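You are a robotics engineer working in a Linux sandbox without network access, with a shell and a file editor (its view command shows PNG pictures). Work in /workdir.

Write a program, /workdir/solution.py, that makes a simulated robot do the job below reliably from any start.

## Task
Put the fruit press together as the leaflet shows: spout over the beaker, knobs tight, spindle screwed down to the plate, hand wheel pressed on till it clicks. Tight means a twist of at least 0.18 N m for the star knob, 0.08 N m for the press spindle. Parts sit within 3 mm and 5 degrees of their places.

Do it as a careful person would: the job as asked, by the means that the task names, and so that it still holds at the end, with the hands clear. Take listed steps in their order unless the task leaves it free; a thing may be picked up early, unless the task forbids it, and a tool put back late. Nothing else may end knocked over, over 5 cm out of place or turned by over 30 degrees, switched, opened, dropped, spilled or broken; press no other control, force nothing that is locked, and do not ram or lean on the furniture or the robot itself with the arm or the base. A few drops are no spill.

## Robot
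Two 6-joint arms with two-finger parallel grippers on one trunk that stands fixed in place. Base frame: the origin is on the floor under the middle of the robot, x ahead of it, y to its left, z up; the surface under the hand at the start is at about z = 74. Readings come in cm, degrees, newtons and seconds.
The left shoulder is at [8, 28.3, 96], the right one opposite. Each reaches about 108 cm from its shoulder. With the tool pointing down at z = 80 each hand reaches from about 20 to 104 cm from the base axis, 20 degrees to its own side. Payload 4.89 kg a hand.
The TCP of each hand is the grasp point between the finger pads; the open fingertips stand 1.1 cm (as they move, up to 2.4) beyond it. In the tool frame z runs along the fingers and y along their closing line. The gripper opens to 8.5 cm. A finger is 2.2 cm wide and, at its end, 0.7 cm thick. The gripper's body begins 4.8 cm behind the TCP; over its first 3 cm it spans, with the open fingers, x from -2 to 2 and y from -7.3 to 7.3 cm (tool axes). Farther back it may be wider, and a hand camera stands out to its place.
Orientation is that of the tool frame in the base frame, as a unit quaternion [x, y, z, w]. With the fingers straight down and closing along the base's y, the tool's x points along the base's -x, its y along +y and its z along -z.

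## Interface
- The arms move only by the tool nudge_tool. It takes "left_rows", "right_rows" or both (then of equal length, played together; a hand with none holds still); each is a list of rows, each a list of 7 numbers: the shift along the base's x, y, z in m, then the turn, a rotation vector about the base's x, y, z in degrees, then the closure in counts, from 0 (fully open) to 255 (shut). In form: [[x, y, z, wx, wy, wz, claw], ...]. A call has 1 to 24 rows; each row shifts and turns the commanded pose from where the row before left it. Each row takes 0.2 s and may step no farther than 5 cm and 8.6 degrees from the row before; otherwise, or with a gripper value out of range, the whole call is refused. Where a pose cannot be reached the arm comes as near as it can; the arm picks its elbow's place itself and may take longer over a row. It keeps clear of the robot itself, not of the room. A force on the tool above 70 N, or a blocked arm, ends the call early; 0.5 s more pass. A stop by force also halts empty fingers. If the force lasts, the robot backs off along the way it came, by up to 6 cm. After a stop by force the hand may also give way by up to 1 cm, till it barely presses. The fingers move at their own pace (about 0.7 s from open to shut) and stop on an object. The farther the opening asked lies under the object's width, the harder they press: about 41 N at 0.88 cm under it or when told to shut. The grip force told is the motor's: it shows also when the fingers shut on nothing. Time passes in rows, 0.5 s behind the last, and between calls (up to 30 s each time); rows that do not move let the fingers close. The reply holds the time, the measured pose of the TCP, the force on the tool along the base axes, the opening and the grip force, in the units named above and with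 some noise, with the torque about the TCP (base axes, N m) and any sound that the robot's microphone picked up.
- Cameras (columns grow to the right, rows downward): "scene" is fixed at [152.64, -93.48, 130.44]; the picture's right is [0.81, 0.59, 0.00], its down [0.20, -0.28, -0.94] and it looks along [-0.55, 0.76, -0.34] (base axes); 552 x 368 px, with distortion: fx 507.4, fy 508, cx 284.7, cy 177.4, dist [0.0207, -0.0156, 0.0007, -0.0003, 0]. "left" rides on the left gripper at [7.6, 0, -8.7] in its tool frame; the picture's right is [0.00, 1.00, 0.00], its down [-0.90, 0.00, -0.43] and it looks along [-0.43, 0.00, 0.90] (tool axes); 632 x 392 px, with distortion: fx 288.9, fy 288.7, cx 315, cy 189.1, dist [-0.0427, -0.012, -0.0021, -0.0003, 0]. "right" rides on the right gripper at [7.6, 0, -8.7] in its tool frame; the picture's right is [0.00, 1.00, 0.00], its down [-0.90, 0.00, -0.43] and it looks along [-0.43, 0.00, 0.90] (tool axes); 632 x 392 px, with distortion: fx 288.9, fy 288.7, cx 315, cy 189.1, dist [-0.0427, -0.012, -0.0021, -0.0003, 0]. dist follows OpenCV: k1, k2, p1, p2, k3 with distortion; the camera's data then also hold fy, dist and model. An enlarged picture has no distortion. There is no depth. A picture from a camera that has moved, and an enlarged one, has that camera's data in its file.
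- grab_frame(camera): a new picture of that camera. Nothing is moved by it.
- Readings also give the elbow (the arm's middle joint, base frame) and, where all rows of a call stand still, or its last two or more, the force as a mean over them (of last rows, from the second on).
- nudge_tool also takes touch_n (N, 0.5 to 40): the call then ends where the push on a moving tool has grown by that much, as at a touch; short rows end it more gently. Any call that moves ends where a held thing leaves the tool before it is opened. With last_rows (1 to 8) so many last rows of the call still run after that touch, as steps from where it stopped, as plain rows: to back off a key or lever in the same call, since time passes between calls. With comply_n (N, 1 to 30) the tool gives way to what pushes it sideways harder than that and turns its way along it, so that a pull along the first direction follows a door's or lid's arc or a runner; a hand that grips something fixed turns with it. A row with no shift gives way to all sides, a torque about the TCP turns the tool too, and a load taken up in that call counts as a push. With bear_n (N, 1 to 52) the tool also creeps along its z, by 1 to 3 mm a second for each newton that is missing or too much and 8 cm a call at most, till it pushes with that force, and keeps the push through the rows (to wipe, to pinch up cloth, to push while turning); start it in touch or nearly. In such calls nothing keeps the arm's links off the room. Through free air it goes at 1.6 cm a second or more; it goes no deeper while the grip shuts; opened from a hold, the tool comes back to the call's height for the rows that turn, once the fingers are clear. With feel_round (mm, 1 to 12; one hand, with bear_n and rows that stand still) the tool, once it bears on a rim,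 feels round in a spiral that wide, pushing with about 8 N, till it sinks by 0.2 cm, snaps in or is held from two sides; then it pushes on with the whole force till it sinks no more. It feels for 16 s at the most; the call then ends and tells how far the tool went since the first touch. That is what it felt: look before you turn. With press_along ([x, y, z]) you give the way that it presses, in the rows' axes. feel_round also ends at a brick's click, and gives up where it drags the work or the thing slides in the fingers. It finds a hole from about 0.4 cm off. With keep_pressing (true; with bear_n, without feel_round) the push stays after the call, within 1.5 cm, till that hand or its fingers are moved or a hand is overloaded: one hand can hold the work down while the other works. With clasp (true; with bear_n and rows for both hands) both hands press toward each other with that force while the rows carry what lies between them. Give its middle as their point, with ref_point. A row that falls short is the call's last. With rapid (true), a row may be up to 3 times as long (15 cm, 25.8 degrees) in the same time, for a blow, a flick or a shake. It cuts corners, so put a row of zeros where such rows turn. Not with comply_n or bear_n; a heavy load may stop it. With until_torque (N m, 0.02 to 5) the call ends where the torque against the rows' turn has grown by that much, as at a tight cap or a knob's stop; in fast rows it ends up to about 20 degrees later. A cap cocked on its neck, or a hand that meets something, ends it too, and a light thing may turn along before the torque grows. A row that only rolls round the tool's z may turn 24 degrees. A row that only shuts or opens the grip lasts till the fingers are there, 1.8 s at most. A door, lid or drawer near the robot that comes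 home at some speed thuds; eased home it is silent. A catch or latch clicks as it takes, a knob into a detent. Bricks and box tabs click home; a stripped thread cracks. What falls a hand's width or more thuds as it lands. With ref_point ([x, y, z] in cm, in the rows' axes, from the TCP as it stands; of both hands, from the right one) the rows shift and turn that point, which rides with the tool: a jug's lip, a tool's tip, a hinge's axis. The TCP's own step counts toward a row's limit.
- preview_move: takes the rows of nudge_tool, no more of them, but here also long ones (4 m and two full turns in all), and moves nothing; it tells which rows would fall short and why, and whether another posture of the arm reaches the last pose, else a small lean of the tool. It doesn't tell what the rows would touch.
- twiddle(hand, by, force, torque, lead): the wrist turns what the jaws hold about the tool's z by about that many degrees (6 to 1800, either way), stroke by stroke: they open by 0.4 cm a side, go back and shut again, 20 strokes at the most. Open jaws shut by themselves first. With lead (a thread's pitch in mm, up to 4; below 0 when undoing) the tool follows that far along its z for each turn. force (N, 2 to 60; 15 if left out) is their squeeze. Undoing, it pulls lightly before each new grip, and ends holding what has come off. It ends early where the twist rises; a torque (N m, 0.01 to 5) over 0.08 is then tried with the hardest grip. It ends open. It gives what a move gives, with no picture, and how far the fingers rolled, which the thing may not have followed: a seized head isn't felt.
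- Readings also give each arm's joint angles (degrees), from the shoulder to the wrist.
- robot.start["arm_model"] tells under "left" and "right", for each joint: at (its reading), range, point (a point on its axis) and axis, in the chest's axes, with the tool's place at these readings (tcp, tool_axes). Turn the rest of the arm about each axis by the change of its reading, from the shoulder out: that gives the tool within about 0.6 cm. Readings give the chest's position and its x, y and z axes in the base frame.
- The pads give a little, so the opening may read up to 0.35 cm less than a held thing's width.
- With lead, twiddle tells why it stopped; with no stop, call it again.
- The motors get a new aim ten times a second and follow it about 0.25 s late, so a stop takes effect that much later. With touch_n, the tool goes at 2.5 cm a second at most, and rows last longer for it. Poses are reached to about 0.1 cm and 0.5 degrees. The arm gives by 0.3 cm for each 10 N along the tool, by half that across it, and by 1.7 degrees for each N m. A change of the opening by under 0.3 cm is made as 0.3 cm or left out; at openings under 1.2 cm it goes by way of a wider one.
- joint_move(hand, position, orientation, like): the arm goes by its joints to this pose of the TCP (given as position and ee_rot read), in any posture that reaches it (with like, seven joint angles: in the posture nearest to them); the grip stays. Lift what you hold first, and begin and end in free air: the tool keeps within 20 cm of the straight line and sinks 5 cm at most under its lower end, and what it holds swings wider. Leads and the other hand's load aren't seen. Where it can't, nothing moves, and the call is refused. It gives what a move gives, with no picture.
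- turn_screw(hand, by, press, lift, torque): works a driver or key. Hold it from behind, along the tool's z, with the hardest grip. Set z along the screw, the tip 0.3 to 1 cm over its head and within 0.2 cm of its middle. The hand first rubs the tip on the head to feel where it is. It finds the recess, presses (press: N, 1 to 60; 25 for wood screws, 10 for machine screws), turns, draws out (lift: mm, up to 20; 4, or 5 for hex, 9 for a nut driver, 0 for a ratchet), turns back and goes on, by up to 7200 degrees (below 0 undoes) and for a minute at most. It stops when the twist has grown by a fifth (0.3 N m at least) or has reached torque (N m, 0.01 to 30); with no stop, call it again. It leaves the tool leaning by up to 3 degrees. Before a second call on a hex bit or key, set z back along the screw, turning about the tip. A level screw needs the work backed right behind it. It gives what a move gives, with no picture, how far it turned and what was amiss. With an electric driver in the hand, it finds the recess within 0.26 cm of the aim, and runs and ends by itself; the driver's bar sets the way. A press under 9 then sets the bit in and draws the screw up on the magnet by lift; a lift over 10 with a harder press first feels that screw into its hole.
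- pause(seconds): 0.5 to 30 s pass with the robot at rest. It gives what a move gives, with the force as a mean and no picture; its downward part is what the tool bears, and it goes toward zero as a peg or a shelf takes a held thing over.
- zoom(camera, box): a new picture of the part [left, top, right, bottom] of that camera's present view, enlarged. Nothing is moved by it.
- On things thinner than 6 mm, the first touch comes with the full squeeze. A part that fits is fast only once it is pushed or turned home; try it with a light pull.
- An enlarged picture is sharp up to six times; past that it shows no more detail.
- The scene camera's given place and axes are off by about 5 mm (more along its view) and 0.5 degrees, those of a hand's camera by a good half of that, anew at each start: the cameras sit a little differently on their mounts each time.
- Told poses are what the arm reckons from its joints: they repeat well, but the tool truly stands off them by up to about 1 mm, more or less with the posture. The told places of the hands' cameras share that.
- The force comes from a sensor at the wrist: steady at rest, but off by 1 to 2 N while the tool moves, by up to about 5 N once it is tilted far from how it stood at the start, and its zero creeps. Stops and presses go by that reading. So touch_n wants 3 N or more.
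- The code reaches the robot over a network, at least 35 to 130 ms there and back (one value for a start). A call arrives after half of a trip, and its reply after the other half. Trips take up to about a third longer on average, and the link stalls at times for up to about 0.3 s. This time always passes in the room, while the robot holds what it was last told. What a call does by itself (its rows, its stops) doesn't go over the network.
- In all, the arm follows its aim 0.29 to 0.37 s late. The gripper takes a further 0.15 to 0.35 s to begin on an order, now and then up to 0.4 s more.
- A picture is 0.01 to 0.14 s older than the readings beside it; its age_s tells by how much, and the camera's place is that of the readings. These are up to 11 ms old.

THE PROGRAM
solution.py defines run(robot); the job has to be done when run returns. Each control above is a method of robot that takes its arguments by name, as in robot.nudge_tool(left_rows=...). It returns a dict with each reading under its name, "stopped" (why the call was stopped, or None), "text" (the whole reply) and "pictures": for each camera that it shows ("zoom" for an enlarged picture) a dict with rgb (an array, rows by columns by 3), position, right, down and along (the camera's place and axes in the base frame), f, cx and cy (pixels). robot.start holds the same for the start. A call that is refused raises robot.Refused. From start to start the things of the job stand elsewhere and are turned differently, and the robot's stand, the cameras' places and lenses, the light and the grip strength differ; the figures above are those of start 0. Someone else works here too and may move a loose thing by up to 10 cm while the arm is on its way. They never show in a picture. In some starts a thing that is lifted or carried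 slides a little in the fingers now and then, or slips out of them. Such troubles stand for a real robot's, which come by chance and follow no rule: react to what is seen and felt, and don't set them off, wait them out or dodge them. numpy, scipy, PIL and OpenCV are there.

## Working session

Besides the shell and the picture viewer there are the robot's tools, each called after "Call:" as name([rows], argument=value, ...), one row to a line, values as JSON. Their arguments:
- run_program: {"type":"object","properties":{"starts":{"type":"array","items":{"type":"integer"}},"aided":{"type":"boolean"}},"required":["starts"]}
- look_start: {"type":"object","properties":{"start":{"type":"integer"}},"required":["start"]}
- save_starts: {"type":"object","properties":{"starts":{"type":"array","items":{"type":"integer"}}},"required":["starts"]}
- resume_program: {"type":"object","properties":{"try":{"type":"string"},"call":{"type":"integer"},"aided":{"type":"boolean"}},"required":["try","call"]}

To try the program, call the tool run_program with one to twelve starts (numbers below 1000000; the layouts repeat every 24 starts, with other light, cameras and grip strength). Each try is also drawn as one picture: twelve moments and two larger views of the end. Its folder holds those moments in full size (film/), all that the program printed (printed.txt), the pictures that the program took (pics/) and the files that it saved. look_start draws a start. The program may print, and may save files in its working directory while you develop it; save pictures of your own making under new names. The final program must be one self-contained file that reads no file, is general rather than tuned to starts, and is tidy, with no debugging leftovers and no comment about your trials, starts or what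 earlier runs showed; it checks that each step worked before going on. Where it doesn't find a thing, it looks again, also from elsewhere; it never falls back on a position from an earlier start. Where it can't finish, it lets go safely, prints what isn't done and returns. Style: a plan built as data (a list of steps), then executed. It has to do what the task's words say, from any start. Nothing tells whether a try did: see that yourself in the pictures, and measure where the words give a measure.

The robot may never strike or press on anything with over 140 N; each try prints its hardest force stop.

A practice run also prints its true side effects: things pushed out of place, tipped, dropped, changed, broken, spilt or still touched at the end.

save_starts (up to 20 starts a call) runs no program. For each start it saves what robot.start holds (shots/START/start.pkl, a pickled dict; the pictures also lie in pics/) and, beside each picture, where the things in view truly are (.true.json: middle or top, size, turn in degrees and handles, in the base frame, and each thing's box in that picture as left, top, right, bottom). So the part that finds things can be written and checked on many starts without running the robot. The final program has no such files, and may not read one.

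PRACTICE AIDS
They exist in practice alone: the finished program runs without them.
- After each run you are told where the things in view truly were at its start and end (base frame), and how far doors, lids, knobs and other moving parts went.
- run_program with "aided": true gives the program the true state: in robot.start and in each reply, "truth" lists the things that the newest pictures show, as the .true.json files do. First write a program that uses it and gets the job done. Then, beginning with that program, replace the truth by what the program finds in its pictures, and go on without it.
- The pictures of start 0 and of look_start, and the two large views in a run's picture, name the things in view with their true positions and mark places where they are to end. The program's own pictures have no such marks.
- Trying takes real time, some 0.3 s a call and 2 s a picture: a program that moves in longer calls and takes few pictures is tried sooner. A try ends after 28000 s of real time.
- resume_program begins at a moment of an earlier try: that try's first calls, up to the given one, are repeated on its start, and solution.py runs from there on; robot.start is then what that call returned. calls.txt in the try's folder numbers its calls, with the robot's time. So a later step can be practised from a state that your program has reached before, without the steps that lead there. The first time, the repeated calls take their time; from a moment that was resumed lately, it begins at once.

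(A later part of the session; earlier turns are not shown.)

```bash
cd /workdir && ls && cat mk.sh && cat src/70_job.py
```

```text
data
exp
mk.sh
pics
runs
shots
solution.py
src
src_021
src_023
src_025
start0
tmp
cd /workdir && cat src/*.py exp/hooks.py > solution.py && (cd tmp && python -c "import sys;sys.path.insert(0,'..');import solution")

# ---------------------------------------------------------------- handling parts

AS_GRIPPED = (0.6, 0.3, 0.4, 0.3, 0.5, 1)
SLIPPED = (0.6, 0.3, 0.4, 3, 8, 3)
ON_THE_PRESS = (0.5, 0.5, 0.3, 0.02, 0.02, 20)
RELAY_COST = 10
MIDAIR = np.array([shift(x, 0, TABLE + 42) @ turn(Z, yaw) @ turn(Y, tilt)
                   for x in (55, 62, 69) for yaw in range(0, 360, 15) for tilt in (90, -90)])


def nearest_alike(kind, goal, pose):
    """The goal, turned about its axis as near to the pose as the part's symmetry allows."""
    yaw = yaw_of(inv(goal) @ pose)
    return goal @ turn(Z, yaw if kind.period < 180 else yaw - wrap(yaw, kind.period))


class Fitter(Bench):
    """Takes parts up and puts them down."""

    def __init__(self, robot):
        super().__init__(robot)
        self.hand = self.held = self.grip = None
        self.shunned, self.fast, self.lain_low = [], set(), set()

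    def station(self, name, pose, rise=LIFT, watched=False, step=15):
        return Station(squared(KINDS[name], pose) @ KINDS[name].turns(step), rise, self.obstacles([name]), self.shunned, watched)

    def resting_stations(self, name, near):
        """Places and ways to put a part down, spread over the free ground."""
        kind, points = KINDS[name], []
        for point in self.free_spots(name):
            if all(norm(point - other) > 7 for other in points):
                points.append(point)
        for point in sorted(points, key=lambda point: norm(point - near))[:6]:
            for tilt in kind.rests:
                for yaw in range(0, 360 if tilt else kind.period, 60):
                    pose = shift(*point) @ turn(Z, yaw) @ turn(Y, tilt) @ shift(0, 0, -middle_of(kind.shape, np.eye(4))[2])
                    yield self.station(name, set_on(point[2], kind.shape, pose))

    def fetch(self, name, target):
        """Takes a part with a grip that suits the target, putting it down and taking it anew where that is easier."""
        kind = KINDS[name]
        for _ in range(3):
            if name not in self.places:
                self.take_stock([name])
            pose = self.places[name]
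            source = self.station(name, pose, max(LIFT, target.rise * self.near_press(place_of(pose))), step=5)
            best, relay = best_transfer(kind, source, target), None
            least = min(best.cost, 100)
            if least > 2 * RELAY_COST:
                for station in self.resting_stations(name, (place_of(source.poses[0]) + place_of(target.poses[0])) / 2):
                    first = best_transfer(kind, source, station, least - RELAY_COST)
                    cost = RELAY_COST + first.cost + best_transfer(kind, station, target, least - RELAY_COST - first.cost).cost
                    if cost < least:
                        least, best, relay = cost, first, station
            if not best.grip:
                del self.places[name]
                raise Trouble(f"the {name} cannot be gripped as it lies")
            self.pick(name, best, source.rise)
            if not relay:
                return
            self.put_down([relay])
        raise Trouble(f"no grip on the {name} suits its place")

    def pick(self, name, transfer, rise):
        hand, grip, shape = self.hands[transfer.side], transfer.grip, KINDS[name].shape
        tool = transfer.pose @ grip.pose
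        self.shunned.append((hand.side, tool))
        if transfer.pose[2, 3] < TABLE + BOARD + 0.3:
            self.lain_low.add(name)
        self.park(self.hands[-hand.side])
        hand.asked = grip.width + PLAY
        self.travel(hand, backed(tool))
        if not self.still_there(name, [hand.picture()], 0.45):
            raise Moved(name)
        hand.reach_in(tool)
        hand.open_to(0)
        del self.places[name]
        self.hand, self.held, hand.clicked = hand, name, False
        self.hold(grip)
        if not hand.holds(grip.width):
            self.let_go()
            raise Trouble(f"the fingers missed the {name}")
        hand.way_out = shift(0, 0, rise) @ hand.pose
        if hand.straight(hand.way_out, touch_n=12) and hand.holds(grip.width):
            self.let_go()
            raise Trouble(f"the {name} is caught")
        self.check_hold()
        self.shunned.pop()

    def hold(self, grip):
        corners = apply(inv(grip.pose), KINDS[self.held].shape.corners)
        self.grip = grip
        self.hand.load = np.array([(*corner, 0.1, 0.6) for corner in corners[::len(corners) // 80 + 1]])

    def check_hold(self):
        if not self.hand.holds(self.grip.width):
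            raise Trouble(f"the {self.held} left the fingers")

    def let_go(self):
        self.held, self.hand.load = None, NO_LOAD
        self.hand.open_to(max(self.grip.width, self.hand.gap) + PLAY)
        self.hand.straight(backed(self.hand.pose), 1.5)
        self.hand.way_out = None

    def carry(self, stations):
        """Brings the held part over the handiest pose of the stations and tells that pose."""
        poses = np.concatenate([station.poses for station in stations])
        costs = np.concatenate([station.costs(self.grip, self.hand.side) for station in stations])
        self.park(self.hands[-self.hand.side])
        index = self.go_to_best(self.hand, shift(0, 0, stations[0].rise) @ poses @ self.grip.pose, costs)
        self.hand.way_out = self.hand.pose
        self.check_hold()
        return poses[index]

    def put_down(self, stations):
        """Puts the held part down at one of the stations or, with no way to any, right under the hand."""
        name = self.held
        if stations:
            with suppress(NoWay):
                self.carry(stations)
        pose = set_on(TABLE - 1, KINDS[name].shape, self.hand.pose @ inv(self.grip.pose))
        self.hand.straight(pose @ self.grip.pose, 0.3, touch_n=4)
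        point = middle_of(KINDS[name].shape, self.hand.pose @ inv(self.grip.pose))
        self.let_go()
        self.inspect(name, point)

    def turn_over(self, name, station):
        """Lifts a fitted part off with the left hand and passes it to the right one, which takes it from the other side."""
        giving, taking, opposite, costs = best_handover(KINDS[name], station, Station(MIDAIR, 0, station.obstacles))
        self.places[name] = pose = station.poses[station.costs(giving, 1).argmin()]
        del self.fitted[name]
        self.pick(name, Transfer(0, 1, giving, pose), station.rise)
        self.places[name] = pose = MIDAIR[self.go_to_best(self.hand, MIDAIR @ giving.pose, costs)]
        taker = self.hands[-1]
        taker.asked = taking.width + 2 * PLAY
        try:
            self.travel(taker, backed(pose @ opposite.pose))
        finally:
            del self.places[name]
        taker.reach_in(pose @ opposite.pose)
        taker.open_to(0)
        if not taker.holds(taking.width):
            taker.open_to(WIDE_OPEN)
            raise Trouble(f"the fingers missed the {name}")
        self.let_go()
        self.hand, self.held, taker.way_out = taker, name, None
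        self.hold(taking)

    def measure_hold(self):
        """Sees how the held part lies in the fingers and over the press, and tells its pose."""
        hand, kind = self.hand, KINDS[self.held]
        guess = hand.pose @ inv(self.grip.pose)
        sighting = self.watch(hand, self.held, guess)
        self.check_hold()
        pads = hand.pose @ shift(0, 0, 1.5)
        pivoted = [pads @ turn(Y, angle) @ inv(pads) @ guess for angle in range(-24, 25, 4)]
        slid = np.array([x * hand.pose[:3, 0] + z * hand.pose[:3, 2] for x, z in itertools.product(np.arange(-1.2, 1.3, 0.2), repeat=2)])
        found = [sighting.refined(guess, kind.near_spins, AS_GRIPPED, hand.pose)]
        found += [sighting.refined(pose, kind.near_spins, SLIPPED, hand.pose) for pose in (guess, *sighting.ranked(pivoted, slid)[:3])]
        pose, score = max(found, key=lambda pair: pair[1] + 0.05 * (pair is found[0]))
        if score < 0.35:
            raise Trouble(f"the {self.held} is not seen in the fingers as it should lie")
        self.hold(Grip(inv(pose) @ hand.pose, self.grip.width))
        return pose

    def seen_at_press(self, name, guess):
        """Yields the pose of a part that was let go at the press, as seen from where the hands are and then from near by."""
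        for closely in False, True:
            if closely:
                sighting = self.register(self.look_round(self.hand, name, place_of(guess) + 2 * Z, 14, 30, 2), name, guess)
            else:
                sighting = self.watch(self.hand, name, guess)
            pose, score = max([sighting.refined(guess, KINDS[name].near_spins, spread) for spread in (NEAR_BY, ANY_WAY)], key=likeliness)
            if score > 0.4:
                yield pose

    def upright(self, name):
        """The pose of a fitted part, set plumb."""
        pose = self.places["foot"] @ self.fitted[name]
        return shift(*place_of(pose)) @ turn(Z, yaw_of(pose))

    def come_at(self, name, side, grip, poses):
        """Brings a hand before a fitted part with the grip at each of the poses in turn. Tells the last, set where the part is seen."""
        hand = self.hands[side]
        self.hand, self.grip = hand, grip
        self.park(self.hands[-side])
        hand.asked, views = max(grip.width, 3) + PLAY, []
        for pose in poses:
            self.travel(hand, backed(pose @ grip.pose))
            views.append(hand.picture())
        kind = KINDS[name]
        seen, score = Sighting(views, kind.shape, place_of(pose), self.things([name])).refined(pose, kind.spins, ON_THE_PRESS)
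        if score < 0.4:
            raise Moved(name)
        return put_at(pose, place_of(seen))

    def recover(self):
        """Frees the hands of what a trouble has left in them, so that a step can begin anew."""
        if self.held:
            self.hand.rest(4)
            if not self.hand.holds(self.grip.width):
                self.held, self.hand.load = None, NO_LOAD
        for hand in self.hands.values():
            if hand.way_out is not None:
                if not self.held:
                    hand.open_to(hand.gap + PLAY * (hand.asked < hand.gap - 0.1))
                if hand.straight(hand.way_out, touch_n=12) and self.held and hand is self.hand:
                    self.let_go()
                hand.way_out = None
        if self.held:
            self.put_down(list(self.resting_stations(self.held, place_of(self.hand.pose))))
        if self.foot_lost and self.calibrated:
            self.take_stock([])


# ---------------------------------------------------------------- the steps

SHALLOW = 0.6
DABS = [0 * X, *ring(0.16, 0, 6), *ring(0.32, 0, 12)]


@dataclass
class Find:
    """Find the foot and all parts."""

    def __str__(self):
        return "find the parts"

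    def done(self, fitter):
        return fitter.calibrated

    def do(self, fitter):
        fitter.take_stock(PARTS)


@dataclass
class Fit:
    """Set a part at its place on the foot. Counted from there, it comes from rise, may catch at entry and is in under sure."""

    part: str
    at: tuple
    rise: float
    entry: float
    sure: float = 0.0
    centred_on: str = None

    def __str__(self):
        return f"fit the {self.part}"

    def done(self, fitter):
        return self.part in fitter.fitted

    def seat(self, fitter, like=np.eye(4)):
        aside = place_of(fitter.fitted[self.centred_on]) * [1, 1, 0] if self.centred_on else 0 * Z
        return nearest_alike(KINDS[self.part], fitter.places["foot"] @ shift(*(self.at + aside)), like)

    def station(self, fitter):
        return fitter.station(self.part, self.seat(fitter), self.rise, watched=True)

    def do(self, fitter):
        fitter.fetch(self.part, self.station(fitter))
        self.leave(fitter, self.insert(fitter))

    def insert(self, fitter):
        """Brings the held part into its seat and tells its pose there."""
        fitter.carry([self.station(fitter)])
        self.line_up(fitter)
        if not any(self.lower(fitter) for _ in range(3)):
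            raise Trouble(f"the {self.part} does not go in")
        return fitter.hand.pose @ inv(fitter.grip.pose)

    def line_up(self, fitter, within=0.0):
        """Brings the part, as it is seen, just over its seat, unless it is within so much of that. Tells whether it was."""
        pose = fitter.measure_hold()
        hand, seat = fitter.hand, self.seat(fitter, pose)
        way = place_of(pose) - place_of(seat)
        if norm(way[:2]) + tilt_of(pose) / 20 < within:
            return True
        if way[2] > self.entry + 2:
            hand.straight(shift(0, 0, way[2]) @ seat @ fitter.grip.pose)
        hand.straight(shift(0, 0, self.entry + 1) @ seat @ fitter.grip.pose, touch_n=6)
        return False

    def dab(self, fitter, home):
        """Lowers the tool plumb toward a pose till the part touches, and tells how far over that it stays."""
        hand = fitter.hand
        way = [shift(0, 0, height) @ home for height in np.arange(self.entry + 1, -0.7, -0.2)]
        hand.follow([hand.pose, shift(0, 0, way[0][2, 3] - hand.pose[2, 3]) @ hand.pose, *way[:3]])
        hand.follow([hand.pose, *way[3:]], touch_n=4)
        fitter.check_hold()
        return hand.pose[2, 3] - home[2, 3]

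    def lower(self, fitter):
        """Lowers the part into its seat, feeling for it if it catches, and tells whether it is in."""
        any(self.line_up(fitter, within=0.25) for _ in range(3))
        hand, heights = fitter.hand, []
        home = self.seat(fitter, hand.pose @ inv(fitter.grip.pose)) @ fitter.grip.pose
        if self.entry < SHALLOW:
            for aside in DABS if self.sure else [0.4 * X, *DABS]:
                heights.append(self.dab(fitter, shift(*aside) @ home))
                if heights[-1] < max(heights) - 0.18 or self.sure and heights[-1] < self.sure:
                    return True
        else:
            if self.dab(fitter, home) > self.sure:
                hand.rest(2, bear_n=8, feel_round=4, press_along=[0, 0, -1])
                fitter.check_hold()
            if hand.pose[2, 3] < home[2, 3] + self.sure:
                return True
        hand.straight(shift(0, 0, home[2, 3] + self.entry + 1 - hand.pose[2, 3]) @ hand.pose)
        return False

    def leave(self, fitter, inserted):
        """Lets go of the part and sees that it sits right."""
        fitter.let_go()
        fitter.places[self.part] = guess = self.seat(fitter, inserted)
        for pose in fitter.seen_at_press(self.part, guess):
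            way, rotation = difference(self.seat(fitter, pose), pose)
            if norm(way[:2]) < 0.27 and abs(way[2]) < 0.4 and norm(rotation) < 4:
                fitter.fitted[self.part] = inv(fitter.places["foot"]) @ (self.seat(fitter, pose) if self.part == "beam" else pose)
                break
        del fitter.places[self.part]
        if not self.done(fitter):
            fitter.inspect(self.part, place_of(guess))
            raise Trouble(f"the {self.part} is not seen to sit right")


@dataclass
class TryThread:
    """The beam's faces look alike, but only one takes the spindle. Try a beam that lay off its rests, and turn it over if need be."""

    beam: Fit
    spindle: Fit

    def __str__(self):
        return "try the beam's thread"

    def done(self, fitter):
        return self.beam.part not in fitter.lain_low

    def do(self, fitter):
        fitter.fetch(self.spindle.part, self.spindle.station(fitter))
        sunk = self.spindle.seat(fitter)[2, 3] - self.spindle.insert(fitter)[2, 3]
        fitter.recover()
        if sunk > 0.4:
            fitter.turn_over(self.beam.part, self.beam.station(fitter))
            self.beam.leave(fitter, self.beam.insert(fitter))
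        fitter.lain_low.remove(self.beam.part)


@dataclass
class Screw:
    """Screw a fitted part down to its home height, till it takes twice the torque (N m) that counts as tight."""

    part: str
    pitch: float
    home: float
    tight: float

    def __str__(self):
        return f"screw the {self.part} tight"

    def done(self, fitter):
        return self.part in fitter.fast

    def do(self, fitter):
        pose = fitter.upright(self.part)
        side, grip, first, sweep = longest_stroke(KINDS[self.part], fitter.station(self.part, pose, rise=0))
        pose = fitter.come_at(self.part, side, grip, [pose @ turn(Z, first - back) for back in (min(sweep, 180), 0)])
        fitter.hand.reach_in(pose @ grip.pose)
        winder = Winder(fitter.hand, grip, pose, sweep, self.pitch, TABLE + self.home)
        try:
            self.wind(winder)
        finally:
            fitter.fitted[self.part][2, 3] = winder.axis[2, 3] - TABLE
        fitter.let_go()
        for pose in fitter.seen_at_press(self.part, shift(*place_of(winder.axis)[:2], TABLE + self.home)):
            if pose[2, 3] < TABLE + self.home + 0.3:
                fitter.fitted[self.part] = inv(fitter.places["foot"]) @ pose
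                fitter.fast.add(self.part)
                return
        raise Trouble(f"the {self.part} is not seen all the way down")

    def wind(self, winder):
        expected = 360 * (winder.axis[2, 3] - winder.lowest) / self.pitch
        while not ((winder.run_down() or winder.turned > expected) and winder.tighten(2 * self.tight)):
            if winder.turned > expected + 6 * 360:
                raise Trouble(f"the {self.part} does not get tight")
        if winder.turned < expected - 4 * 360:
            winder.undo()
            raise Trouble(f"the {self.part} went on cocked")


@dataclass
class Press:
    """Press on the top of a fitted part with shut fingers, harder and harder, till it clicks."""

    part: str
    top: float
    forces: tuple

    def __str__(self):
        return f"press the {self.part} on till it clicks"

    def done(self, fitter):
        return self.part in fitter.fast

    def do(self, fitter):
        station = fitter.station(self.part, fitter.upright(self.part), rise=0)
        options = [(station.costs(grip, side) + grip.cost, side, grip) for grip in pushes(self.top) for side in fitter.hands]
        costs, side, grip = min(options, key=lambda option: option[0].min() + fitter.hands[option[1]].parked)
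        clicked = fitter.hand.clicked
        tool = fitter.come_at(self.part, side, grip, [station.poses[costs.argmin()]]) @ grip.pose
        hand = fitter.hand
        hand.clicked, hand.way_out = clicked, hand.pose
        hand.open_to(0)
        hand.straight(shift(0, 0, 1) @ tool, touch_n=6)
        hand.straight(shift(0, 0, -1) @ tool, 0.2, touch_n=4)
        for force in self.forces:
            hand.rest(12, bear_n=force, press_along=[0, 0, -1])
            if hand.clicked:
                break
        hand.straight(backed(tool))
        hand.way_out = None
        if not hand.clicked:
            raise Moved(self.part)
        fitter.fast.add(self.part)


@dataclass
class Clear:
    """Take both hands away from the press."""

    def __str__(self):
        return "take the hands clear"

    def done(self, fitter):
        return all(hand.parked for hand in fitter.hands.values())

    def do(self, fitter):
        for hand in fitter.hands.values():
            fitter.park(hand)


FIT_BEAM = Fit("beam", (0, 0, 14.0), rise=6, entry=2.4, sure=0.6)
FIT_SPINDLE = Fit("spindle", (0, 0, 14.4), rise=4, entry=1.0, sure=0.5)
PLAN = [
    Find(),
    Fit("beaker", (0, RING_Y, 1.2), rise=5, entry=0.3, sure=0.45),
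    Fit("pan", (0, 0, 4.3), rise=14, entry=0.5, sure=0.22),
    Fit("basket", (0, 0, 5.4), rise=13, entry=1.6, sure=0.5),
    Fit("plate", (0, 0, 10.0), rise=8, entry=2.4, sure=0.6, centred_on="basket"),
    FIT_BEAM,
    TryThread(FIT_BEAM, FIT_SPINDLE),
    Fit("first knob", (POST_X, 0, 16.1), rise=3, entry=0.3),
    Screw("first knob", pitch=0.125, home=15.35, tight=0.18),
    Fit("second knob", (-POST_X, 0, 16.1), rise=3, entry=0.3),
    Screw("second knob", pitch=0.125, home=15.35, tight=0.18),
    FIT_SPINDLE,
    Screw("spindle", pitch=0.15, home=13.25, tight=0.08),
    Fit("wheel", (0, 0, 20.4), rise=4, entry=1.0, sure=0.45),
    Press("wheel", top=2.76, forces=(30, 45, 52)),
    Clear(),
]
ATTEMPTS = 6


def attempt(step, fitter, refusal):
    """Tries a step, and tells how many of its attempts a trouble has used up."""
    try:
        fitter.recover()
        step.do(fitter)
    except (Trouble, refusal) as trouble:
        print(f"{step}: {trouble}")
        if isinstance(trouble, Moved):
            fitter.places.pop(trouble.name, None)
            fitter.fitted.pop(trouble.name, None)
        return 3 if isinstance(trouble, Missing) else 1
    return 0


def run(robot):
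    """Does the first step of the plan that is not done, again and again."""
    fitter, failed = Fitter(robot), []
    while (left := [step for step in PLAN if not step.done(fitter)]) and failed.count(left[0]) < ATTEMPTS:
        failed += [left[0]] * attempt(left[0], fitter, robot.Refused)
    if left:
        attempt(Clear(), fitter, robot.Refused)
        print("Not done:", "; ".join(str(step) for step in PLAN if not step.done(fitter)))
    else:
        print("The fruit press is put together.")
```

```bash
cd /workdir && cat exp/hooks.py && wc -l src/*.py
```

```text
# ================= DEV HOOKS
import pickle,time,traceback,glob,os,builtins
np.set_printoptions(precision=2,suppress=True,linewidth=200)
LOG=open('log.txt','w');CLOCK=[0,0];T0=time.time()
def log(*a): builtins.print(f'[{CLOCK[1]} {CLOCK[0]:.0f}s]',*a,file=LOG,flush=True)
def print(*a): log('PRINT',*a);builtins.print(*[str(x)[:130] for x in a])
TNAMES={'fruit press foot':'foot','juice beaker':'beaker','juice pan':'pan','press basket':'basket','pressing plate':'plate','cross beam':'beam','star knob':'knob','press spindle':'spindle','hand wheel':'wheel','fruit press leaflet':'leaflet','press beam board':'wide board','press basket board':'narrow board'}
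MID={'foot':(0,-3.3,8.2),'beaker':(0,0,1.7),'pan':(0,-1.6,1.35),'basket':(0,0,3.5),'plate':(0,0,1.6),'beam':(0,0,.7),'knob':(0,0,1.05),'spindle':(0,0,4.05),'wheel':(0,0,1.4),'wide board':(0,0,1.6),'narrow board':(0,0,.4),'leaflet':(0,0,13.3)}
TRUTH={};SHOTS=[];STATE={}
def ds(p): return f"{place_of(p)} y{yaw_of(p):.1f} t{tilt_of(p):.1f}"
def terr(n,p):
    c=apply(p,np.array(MID[n]))
    if not TRUTH.get(n): return ''
    t=min(TRUTH[n],key=lambda t:norm(c-t['centre']))
    return f"ERR {c-t['centre']} truetilt {t['tilt']}"+(f" dyaw {wrap(yaw_of(p)-t['yaw'],180):.1f}" if n in('foot','pan','beam') else '')
class Spy:
    def __init__(s,robot): s.r=robot;s.start=robot.start;s.Refused=robot.Refused
    def __getattr__(s,n):
        def f(**k):
            r=getattr(s.r,n)(**k);s.last=r;CLOCK[1]+=1;CLOCK[0]=r.get('clock',CLOCK[0])
            new={}
            for t in r.get('truth') or []:
                if t['name'] in TNAMES: new.setdefault(TNAMES[t['name']],[]).append(t)
            TRUTH.update(new)
            if n=='preview_move' and 'every row is in reach' not in r['text']: log('PREVIEW',r['text'][:400])
            if n in('nudge_tool','twiddle'):
                h=k.get('hand') or ('left' if 'left_rows' in k else 'right');o={a:b for a,b in k.items() if 'rows' not in a}
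                ex=[l[:230] for l in r['text'].split('\n') if not any(l.startswith(w) for w in ['left_','right_','chest','clock','left joints','right joints'])]
                log('  .',h[0],len(k.get(h+'_rows',[])),o or '',np.array(r[h+'_position']),'g',r[h+'_finger_gap'],round(r[h+'_grip_force']),'F',np.array(r[h+'_wrist_force']),'M',np.array(r[h+'_ft_torque']),'q',r[h+'_joint angles'][3],r[h+'_joint angles'][6],*ex)
            return r
        return f
def name_of(shape): return next((n for n,s in SHAPES.items() if s.walls is shape.walls),'?')
DEPTH=[0]
def overlay(views,shape,pose,screens,tag):
    ims=[]
    for v in views[:2]:
        im=np.clip(v.rgb,0,255).astype(np.uint8)[...,::-1].copy();t=Trace(v,shape,pose,.1,screens)
        for p,k in zip(v.project(apply(pose,t.points))[0],t.hits(pose)): cv2.circle(im,tuple(int(a) for a in np.round(p*16)),14,(0,255,0) if k>.5 else (255,0,255),-1,cv2.LINE_AA,4)
        ims.append(cv2.resize(im,(int(im.shape[1]*392/im.shape[0]),392)))
    cv2.imwrite(f'o{CLOCK[1]:04d}_{tag}.jpg'.replace(' ','_'),np.hstack(ims))
_fit=fit
def fit(views,shape,guess,spread,farthest,screens=(),axes=np.eye(4)):
    p,s=_fit(views,shape,guess,spread,farthest,screens,axes)
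    if not DEPTH[0]:
        n=name_of(shape);log('  fit',n,len(views),'sc %.2f'%s,'moved',*difference(guess,p),terr(n,p))
        k=(CLOCK[1],n)
        if len(views)<3 and s>STATE.get(k,-1) and spread is not CAMERA_DOUBT and (n!='foot' or s<.5): STATE[k]=s;overlay(views,shape,p,screens,n)
    return p,s
_resting=Sighting.resting
def resting(self,kind,spot):
    DEPTH[0]+=1;p,s=_resting(self,kind,spot);DEPTH[0]-=1;log('  settle',kind.name,'sc %.2f'%s,ds(p),terr(kind.name,p))
    if len(self.views)<3: overlay(self.views,self.shape,p,self.screens,'settle_'+kind.name)
    return p,s
Sighting.resting=resting
_calibrate=calibrate
def calibrate(*a):
    r=_calibrate(*a);log('calibrate',*difference(np.eye(4),r[0]),terr('foot',r[1]),round(r[2],2));return r
def traced(cls,name):
    f=getattr(cls,name)
    def g(self,*a,**k):
        log(name,*[x if isinstance(x,str) else f'cost {x.cost:.1f} side {x.side} pitch {180-tilt_of(x.grip.pose):.0f} w {x.grip.width} gc {x.grip.cost:.1f}' if isinstance(x,Transfer) else '' for x in a]);return f(self,*a,**k)
    setattr(cls,name,g)
for c,ns in ((Bench,'take_stock inspect'),(Fitter,'fetch pick carry put_down let_go come_at turn_over'),(Fit,'lower leave'),(Bench,'look_round'),(Winder,'undo')):
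    for n in ns.split():
        if hasattr(c,n): traced(c,n)
_dab=Fit.dab
def dab(self,f,home):
    h=_dab(self,f,home);log('dab %.2f'%h,place_of(f.hand.pose)-place_of(home));return h
Fit.dab=dab
_mh=Fitter.measure_hold
def mh(self):
    p=_mh(self);n=KINDS[self.held].name;log('hold',n,'t%.1f'%tilt_of(p),terr(n,p),'foot',terr('foot',self.places['foot']));return p
Fitter.measure_hold=mh
_tw=Winder.twist;TW=[]
def twist(self):
    t=_tw(self);TW.append(round(float(t),2));return t
Winder.twist=twist
_tg=Winder.tighten
def tighten(self,t):
    TW.clear();a=self.turned;r=_tg(self,t);log('tighten at %.2f turns'%(a/360),'sweep',self.sweep,'pitch %.0f'%(180-tilt_of(self.grip.pose)),r,*TW[1:]);return r
Winder.tighten=tighten
_picture=Hand.picture
def picture(self,*a):
    v=_picture(self,*a);p=self.robot.last['pictures']['zoom'];F=STATE['fitter']
    pickle.dump(dict(pic=dict(p,rgb=cv2.imencode('.png',p['rgb'])[1]),cam=self.name,truth=dict(TRUTH),**snapshot(F)),open(f'v{CLOCK[1]:04d}.pkl','wb'));return v
Hand.picture=picture
def snapshot(F):
    return dict(places=dict(F.places),fitted=dict(F.fitted),fast=set(F.fast),lain_low=set(F.lain_low),held=F.held,grip=F.grip and vars(F.grip),side=F.hand and F.hand.side,calibrated=F.calibrated,call=CLOCK[1],clock=CLOCK[0],
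                hands={s:{k:v for k,v in vars(h).items() if k not in('robot','lens')} for s,h in F.hands.items()})
_attempt=attempt
def attempt(step,fitter,*a):
    STATE['fitter']=fitter;fitter.hands[1].read(fitter.hands[1].robot.pause(seconds=0.5))
    log('=====',step,'real %.0f cpu %.0f'%(time.time()-T0,time.process_time()))
    pickle.dump(dict(snapshot(fitter),step=str(step)),open(f"state{CLOCK[1]:04d}.pkl",'wb'))
    return _attempt(step,fitter,*a)
_run=run;_init=Fitter.__init__
def run(robot):
    robot=Spy(robot)
    if robot.start.get('clock',0)>0:
        S=[pickle.load(open(f,'rb')) for f in sorted(glob.glob('/workdir/runs/*/state*.pkl'))[::-1]]
        S=min(S,key=lambda s:abs(s['clock']-robot.start['clock'])+sum(norm(place_of(h['pose'])-robot.start[h['name']+'_position']) for h in s['hands'].values()))
        CLOCK[:]=S['clock'],S['call'];log('RESUME',S['step'],robot.start['clock'])
        def init(self,robot):
            _init(self,robot);self.places,self.fitted,self.calibrated=S['places'],S['fitted'],S['calibrated'];self.hand=self.hands.get(S['side']);self.fast=S.get('fast',set());self.lain_low=S.get('lain_low',{'beam'})
            for s,h in self.hands.items(): vars(h).update({k:v for k,v in S['hands'][s].items() if k in('mount','parked','asked')})
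        Fitter.__init__=init
    try: _run(robot)
    except Exception: log(traceback.format_exc());builtins.print(traceback.format_exc()[-400:])
    log('END real %.0f cpu %.0f'%(time.time()-T0,time.process_time()))
   14 src/00_head.py
  186 src/10_geometry.py
  176 src/20_parts.py
  173 src/30_vision.py
  222 src/35_search.py
   81 src/40_arm.py
  172 src/45_hand.py
  148 src/50_grips.py
   70 src/55_winder.py
  257 src/60_bench.py
  492 src/70_job.py
 1991 total
```

```bash
cd /workdir && cat src/00_head.py src/45_hand.py src/55_winder.py
```

```text
"""Puts the fruit press together in the leaflet's order.

Lengths are in cm, angles in degrees and forces in N. A pose is a 4 x 4 matrix.
"""
import itertools
from contextlib import suppress
from dataclasses import dataclass

import cv2
import numpy as np
from scipy import ndimage
from scipy.spatial.distance import cdist
from scipy.spatial.transform import Rotation


# ---------------------------------------------------------------- moving a hand

WIDE_OPEN = 8.5
ROW_SHIFT, ROW_TURN, ROW_ROLL, ROWS_A_CALL = 4.0, 8.0, 23.5, 24
NO_LOAD = np.zeros((0, 5))


class Trouble(Exception):
    """Something did not go as it should."""


class Missing(Trouble):
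    """A thorough search was in vain."""


class NoWay(Trouble):
    """A hand cannot get somewhere; it has not moved."""


class Moved(Trouble):
    def __init__(self, name):
        super().__init__(f"the {name} is not where it was seen")
        self.name = name


def clearance(points, obstacles):
    """How far each point is from the nearest of the (shape, pose) obstacles, up to 12 cm."""
    distance = np.full(len(points), 12.0)
    for shape, pose in obstacles:
        local = apply(inv(pose), points)
        near = np.flatnonzero(np.einsum("ij,ij->i", local, local) < (shape.extent + 12) ** 2)
        distance[near] = np.minimum(distance[near], shape.distance(local[near]))
    return distance


def room(joints, side, balls, obstacles, extra=0.0):
    """For each set of joint angles, the least share of the room that a ball would like; below 0 it touches."""
    poses, links, radii = arm_at(joints, side)
    points = np.concatenate([carried(poses, balls[:, :3]), links], 1)
    free = clearance(points.reshape(-1, 3), obstacles).reshape(points.shape[:2]) - np.r_[balls[:, 3], radii]
    return np.min(free / (np.r_[balls[:, 4], np.full(len(radii), 2.5)] + extra), axis=1, initial=1)


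def raised(pose, side, height):
    """Joint angles that have the tool this high over a pose, drawn in as far as the reach needs."""
    inward = unit((SHOULDER * [1, side, 1] - place_of(pose)) * [1, 1, 0])
    rise = max(0.0, height - pose[2, 3]) * Z
    joints = joints_for(np.array([shift(*(rise + pull * inward)) @ pose for pull in np.arange(30)]), side)
    return joints[np.argmax(np.isfinite(joints[:, 0]))]


def stages(nodes, side):
    """Joint angles, half a row apart, on the way through the nodes."""
    way = [nodes[0][None]]
    for start, end in zip(nodes, nodes[1:]):
        poses = arm_at(np.linspace(start, end, 9), side)[0]
        moves = [difference(a, b) for a, b in zip(poses, poses[1:])]
        rows = int(np.ceil(8 * max(max(norm(d) / ROW_SHIFT, norm(w) / ROW_TURN) for d, w in moves) - 1e-3))
        way.append(np.linspace(start, end, 2 * rows + 1)[1:])
    return np.concatenate(way)


class Hand:
    """One arm with its gripper and camera, and what it read last."""

    def __init__(self, robot, name, side):
        self.robot, self.name, self.side = robot, name, side
        self.clicked = False
        self.read(robot.start)
        self.asked = self.gap
        self.mount, self.load = np.eye(4), NO_LOAD
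        self.parked, self.way_out = False, None
        self.lens = View(robot.grab_frame(camera=name)["pictures"][name])

    def read(self, reply):
        """Takes over a reply's readings and tells why it stopped, if it did."""
        self.pose = shift(*reply[self.name + "_position"])
        self.pose[:3, :3] = Rotation.from_quat(reply[self.name + "_ee_rot"]).as_matrix()
        self.joints = np.delete(reply[self.name + "_joint angles"], 2)
        self.gap = reply[self.name + "_finger_gap"]
        self.force = np.array(reply.get(self.name + "_mean force", reply[self.name + "_wrist_force"]))
        self.torque = np.array(reply[self.name + "_ft_torque"])
        self.clicked |= any(sound in str(reply.get("heard")) for sound in ("snap", "click"))
        return reply["stopped"]

    def rows(self, moves):
        claw = float(np.clip((WIDE_OPEN - self.asked) * 30, 0, 255))
        return {self.name + "_rows": [[*map(float, np.r_[np.divide(d, 100), w]), claw] for d, w in moves]}

    def play(self, moves, **options):
        """Plays (shift, turn) rows and tells why they stopped, if they did."""
        for first in range(0, len(moves), ROWS_A_CALL):
            stopped = self.read(self.robot.nudge_tool(**self.rows(moves[first:first + ROWS_A_CALL]), **options))
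            if stopped:
                return stopped
        return None

    def rest(self, rows=2, **options):
        return self.play([(0 * Z, 0 * Z)] * rows, **options)

    def open_to(self, gap):
        self.asked = min(gap, WIDE_OPEN)
        return self.rest(1)

    def straight(self, goal, pace=1.0, **options):
        """Moves on a straight line, by pace cm a row."""
        way, rotation = difference(self.pose, goal)
        count = max(1, int(np.ceil(max(norm(way) / pace, norm(rotation) / 4))))
        return self.play([(way / count, rotation / count)] * count, **options)

    def follow(self, poses, **options):
        """Moves by the steps from each pose to the next."""
        return self.play([difference(a, b) for a, b in zip(poses, poses[1:])], **options)

    def reach_in(self, goal):
        """Moves the open fingers round a thing, stopping at a touch."""
        self.way_out = self.pose
        if self.straight(goal, touch_n=4) and norm(place_of(goal) - place_of(self.pose)) > 0.3:
            raise Trouble(f"the {self.name} hand met something")

    def holds(self, width):
        return abs(self.gap - width) < min(0.5, 0.6 * width)

    def routes(self, goal, obstacles):
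        """Ways to the goal that touch nothing, as tool poses a row apart, the best first."""
        balls = np.concatenate([hand_balls(max(self.gap, self.asked)), self.load])
        start, end = self.joints, joints_for(goal[None], self.side)[0]
        drawn_in = raised(shift(50, 30 * self.side, 0) @ DOWN, self.side, TABLE + 46)
        choices = [[start, end]] if norm(place_of(goal) - place_of(self.pose)) < 12 else []
        for height in TABLE + np.array([15, 21, 27, 33, 41, 50]):
            up, over = raised(self.pose, self.side, height), raised(goal, self.side, height)
            choices += [[start, up, over, end]] + [[start, up, drawn_in, over, end]] * (height in TABLE + np.array([21, 33]))
        found = []
        for nodes in choices:
            if np.isfinite(end).all():
                joints = stages([node for node in nodes if np.isfinite(node).all()], self.side)
                share = room(joints, self.side, balls, obstacles, extra=2.5)
                if share.min() > min(0, share[0] - 0.03, share[-1] - 0.03):
                    found.append((len(joints) + 40 * ((1 - share) ** 2).sum(), joints))
        return [arm_at(joints[::2], self.side)[0] for _, joints in sorted(found, key=lambda route: route[0])]

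    def travel(self, goal, obstacles):
        """Goes to the goal through free air and comes to rest there."""
        for poses in self.routes(goal, obstacles):
            poses = [self.pose, *poses[1:-1], goal]
            sparse = poses[:-1:len(poses) // (ROWS_A_CALL - 1) + 1] + [goal]
            preview = self.robot.preview_move(**self.rows([difference(a, b) for a, b in zip(sparse, sparse[1:])]))
            if "every row is in reach" not in preview["text"]:
                continue
            self.parked, self.way_out = False, None
            stopped = self.follow([*poses, goal])
            way, rotation = difference(self.pose, goal)
            if stopped or norm(way) > 1 or norm(rotation) > 3:
                raise Trouble(f"the {self.name} hand did not arrive ({stopped or 'it fell short'})")
            return
        raise NoWay(f"the {self.name} hand has no free way")

    def solid(self):
        """The arm and hand as an obstacle."""
        _, links, radii = arm_at(self.joints[None], self.side)
        arm = Balls(apply(inv(self.pose), links[0]), radii)
        return Shape([arm], members=[(gripper(self.gap), np.eye(4))]), self.pose

    def picture(self, points=None, radius=0.0):
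        """A view of all that the camera sees, or an enlarged one of balls round the points."""
        box = np.r_[0, 0, self.lens.size]
        if points is not None:
            self.lens.pose = self.pose @ CAMERA
            box = self.lens.frame(points, radius)
        reply = self.robot.zoom(camera=self.name, box=[int(edge) for edge in box])
        return View(reply["pictures"]["zoom"], self.mount, [(gripper(self.gap), self.pose)])

# ---------------------------------------------------------------- turning a part on its thread

class Winder:
    """A hand round a standing part. Its angle counts clockwise, from 0 to the sweep of a stroke."""

    def __init__(self, hand, grip, axis, sweep, pitch, lowest):
        self.hand, self.grip, self.axis, self.sweep, self.pitch, self.lowest = hand, grip, axis, sweep, pitch, lowest
        self.angle = self.turned = self.idle_twist = 0.0
        self.idle_force = hand.force

    def arc(self, angle, drift=np.zeros(3)):
        """The tool's poses, a row apart, on the way to an angle while the axis drifts."""
        pace = ROW_ROLL if tilt_of(self.grip.pose) > 179 else ROW_TURN
        return [shift(*(share * drift)) @ self.axis @ turn(Z, -self.angle - share * (angle - self.angle)) @ self.grip.pose
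                for share in np.linspace(0, 1, int(abs(angle - self.angle) / pace) + 2)]

    def twist(self):
        """The torque, in N m, with which the part resists a clockwise turn."""
        lever = (place_of(self.hand.pose) - place_of(self.axis)) / 100
        return self.hand.torque[2] + np.cross(lever, self.hand.force)[2] - self.idle_twist

    def grip_at(self, angle, gap):
        """Lets go, swings round the part to an angle and shuts the fingers to a gap."""
        self.hand.open_to(self.grip.width + PLAY / 2)
        poses = self.arc(angle)
        self.hand.follow([self.hand.pose, *poses])
        if norm(place_of(poses[-1]) - place_of(self.hand.pose)) > 0.1:
            self.hand.straight(poses[-1])
        self.angle, self.idle_force = angle, self.hand.force
        self.idle_twist += self.twist()
        self.hand.open_to(gap)
        if not self.hand.holds(self.grip.width):
            raise Trouble("the fingers missed the part to turn")

    def turn_to(self, angle, **options):
        """Turns the part along its thread, giving way to what pushes sideways, and tells why it stopped, if it did."""
        sink = min(self.pitch * (angle - self.angle) / 360, self.axis[2, 3] - self.lowest)
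        drift = np.r_[np.clip(0.01 * (self.hand.force - self.idle_force)[:2], -0.1, 0.1), -sink]
        poses = self.arc(angle, drift)
        stopped = self.hand.follow(poses, **options)
        if stopped:
            angle = self.angle - difference(poses[0], self.hand.pose)[1][2]
        self.turned += angle - self.angle
        self.angle, self.axis = angle, shift(*drift) @ self.axis
        return stopped

    def run_down(self):
        """One quick stroke with a light grip. Tells whether the part began to resist."""
        self.grip_at(0, self.grip.width - 0.35)
        self.hand.play([(-0.1 * Z, 0 * Z)])
        return any(self.turn_to(angle, until_torque=0.1) for angle in np.linspace(0, self.sweep, self.sweep // 120 + 2)[1:])

    def tighten(self, torque):
        """Turns by small steps with the hardest grip for as long as the part resists. Tells whether it took the torque."""
        self.grip_at(0, 0)
        twists = []
        while self.angle < self.sweep and (len(twists) < 10 or np.mean(twists[-10:]) > torque / 4):
            self.turn_to(self.angle + 3)
            twists.append(self.twist())
            if sum(twists[-10:]) > 10 * torque:
                return True
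        return False

    def undo(self):
        """Turns the part back by a turn more than it went on."""
        while self.turned > -360:
            self.grip_at(self.sweep, 0)
            if self.turn_to(0):
                return
```

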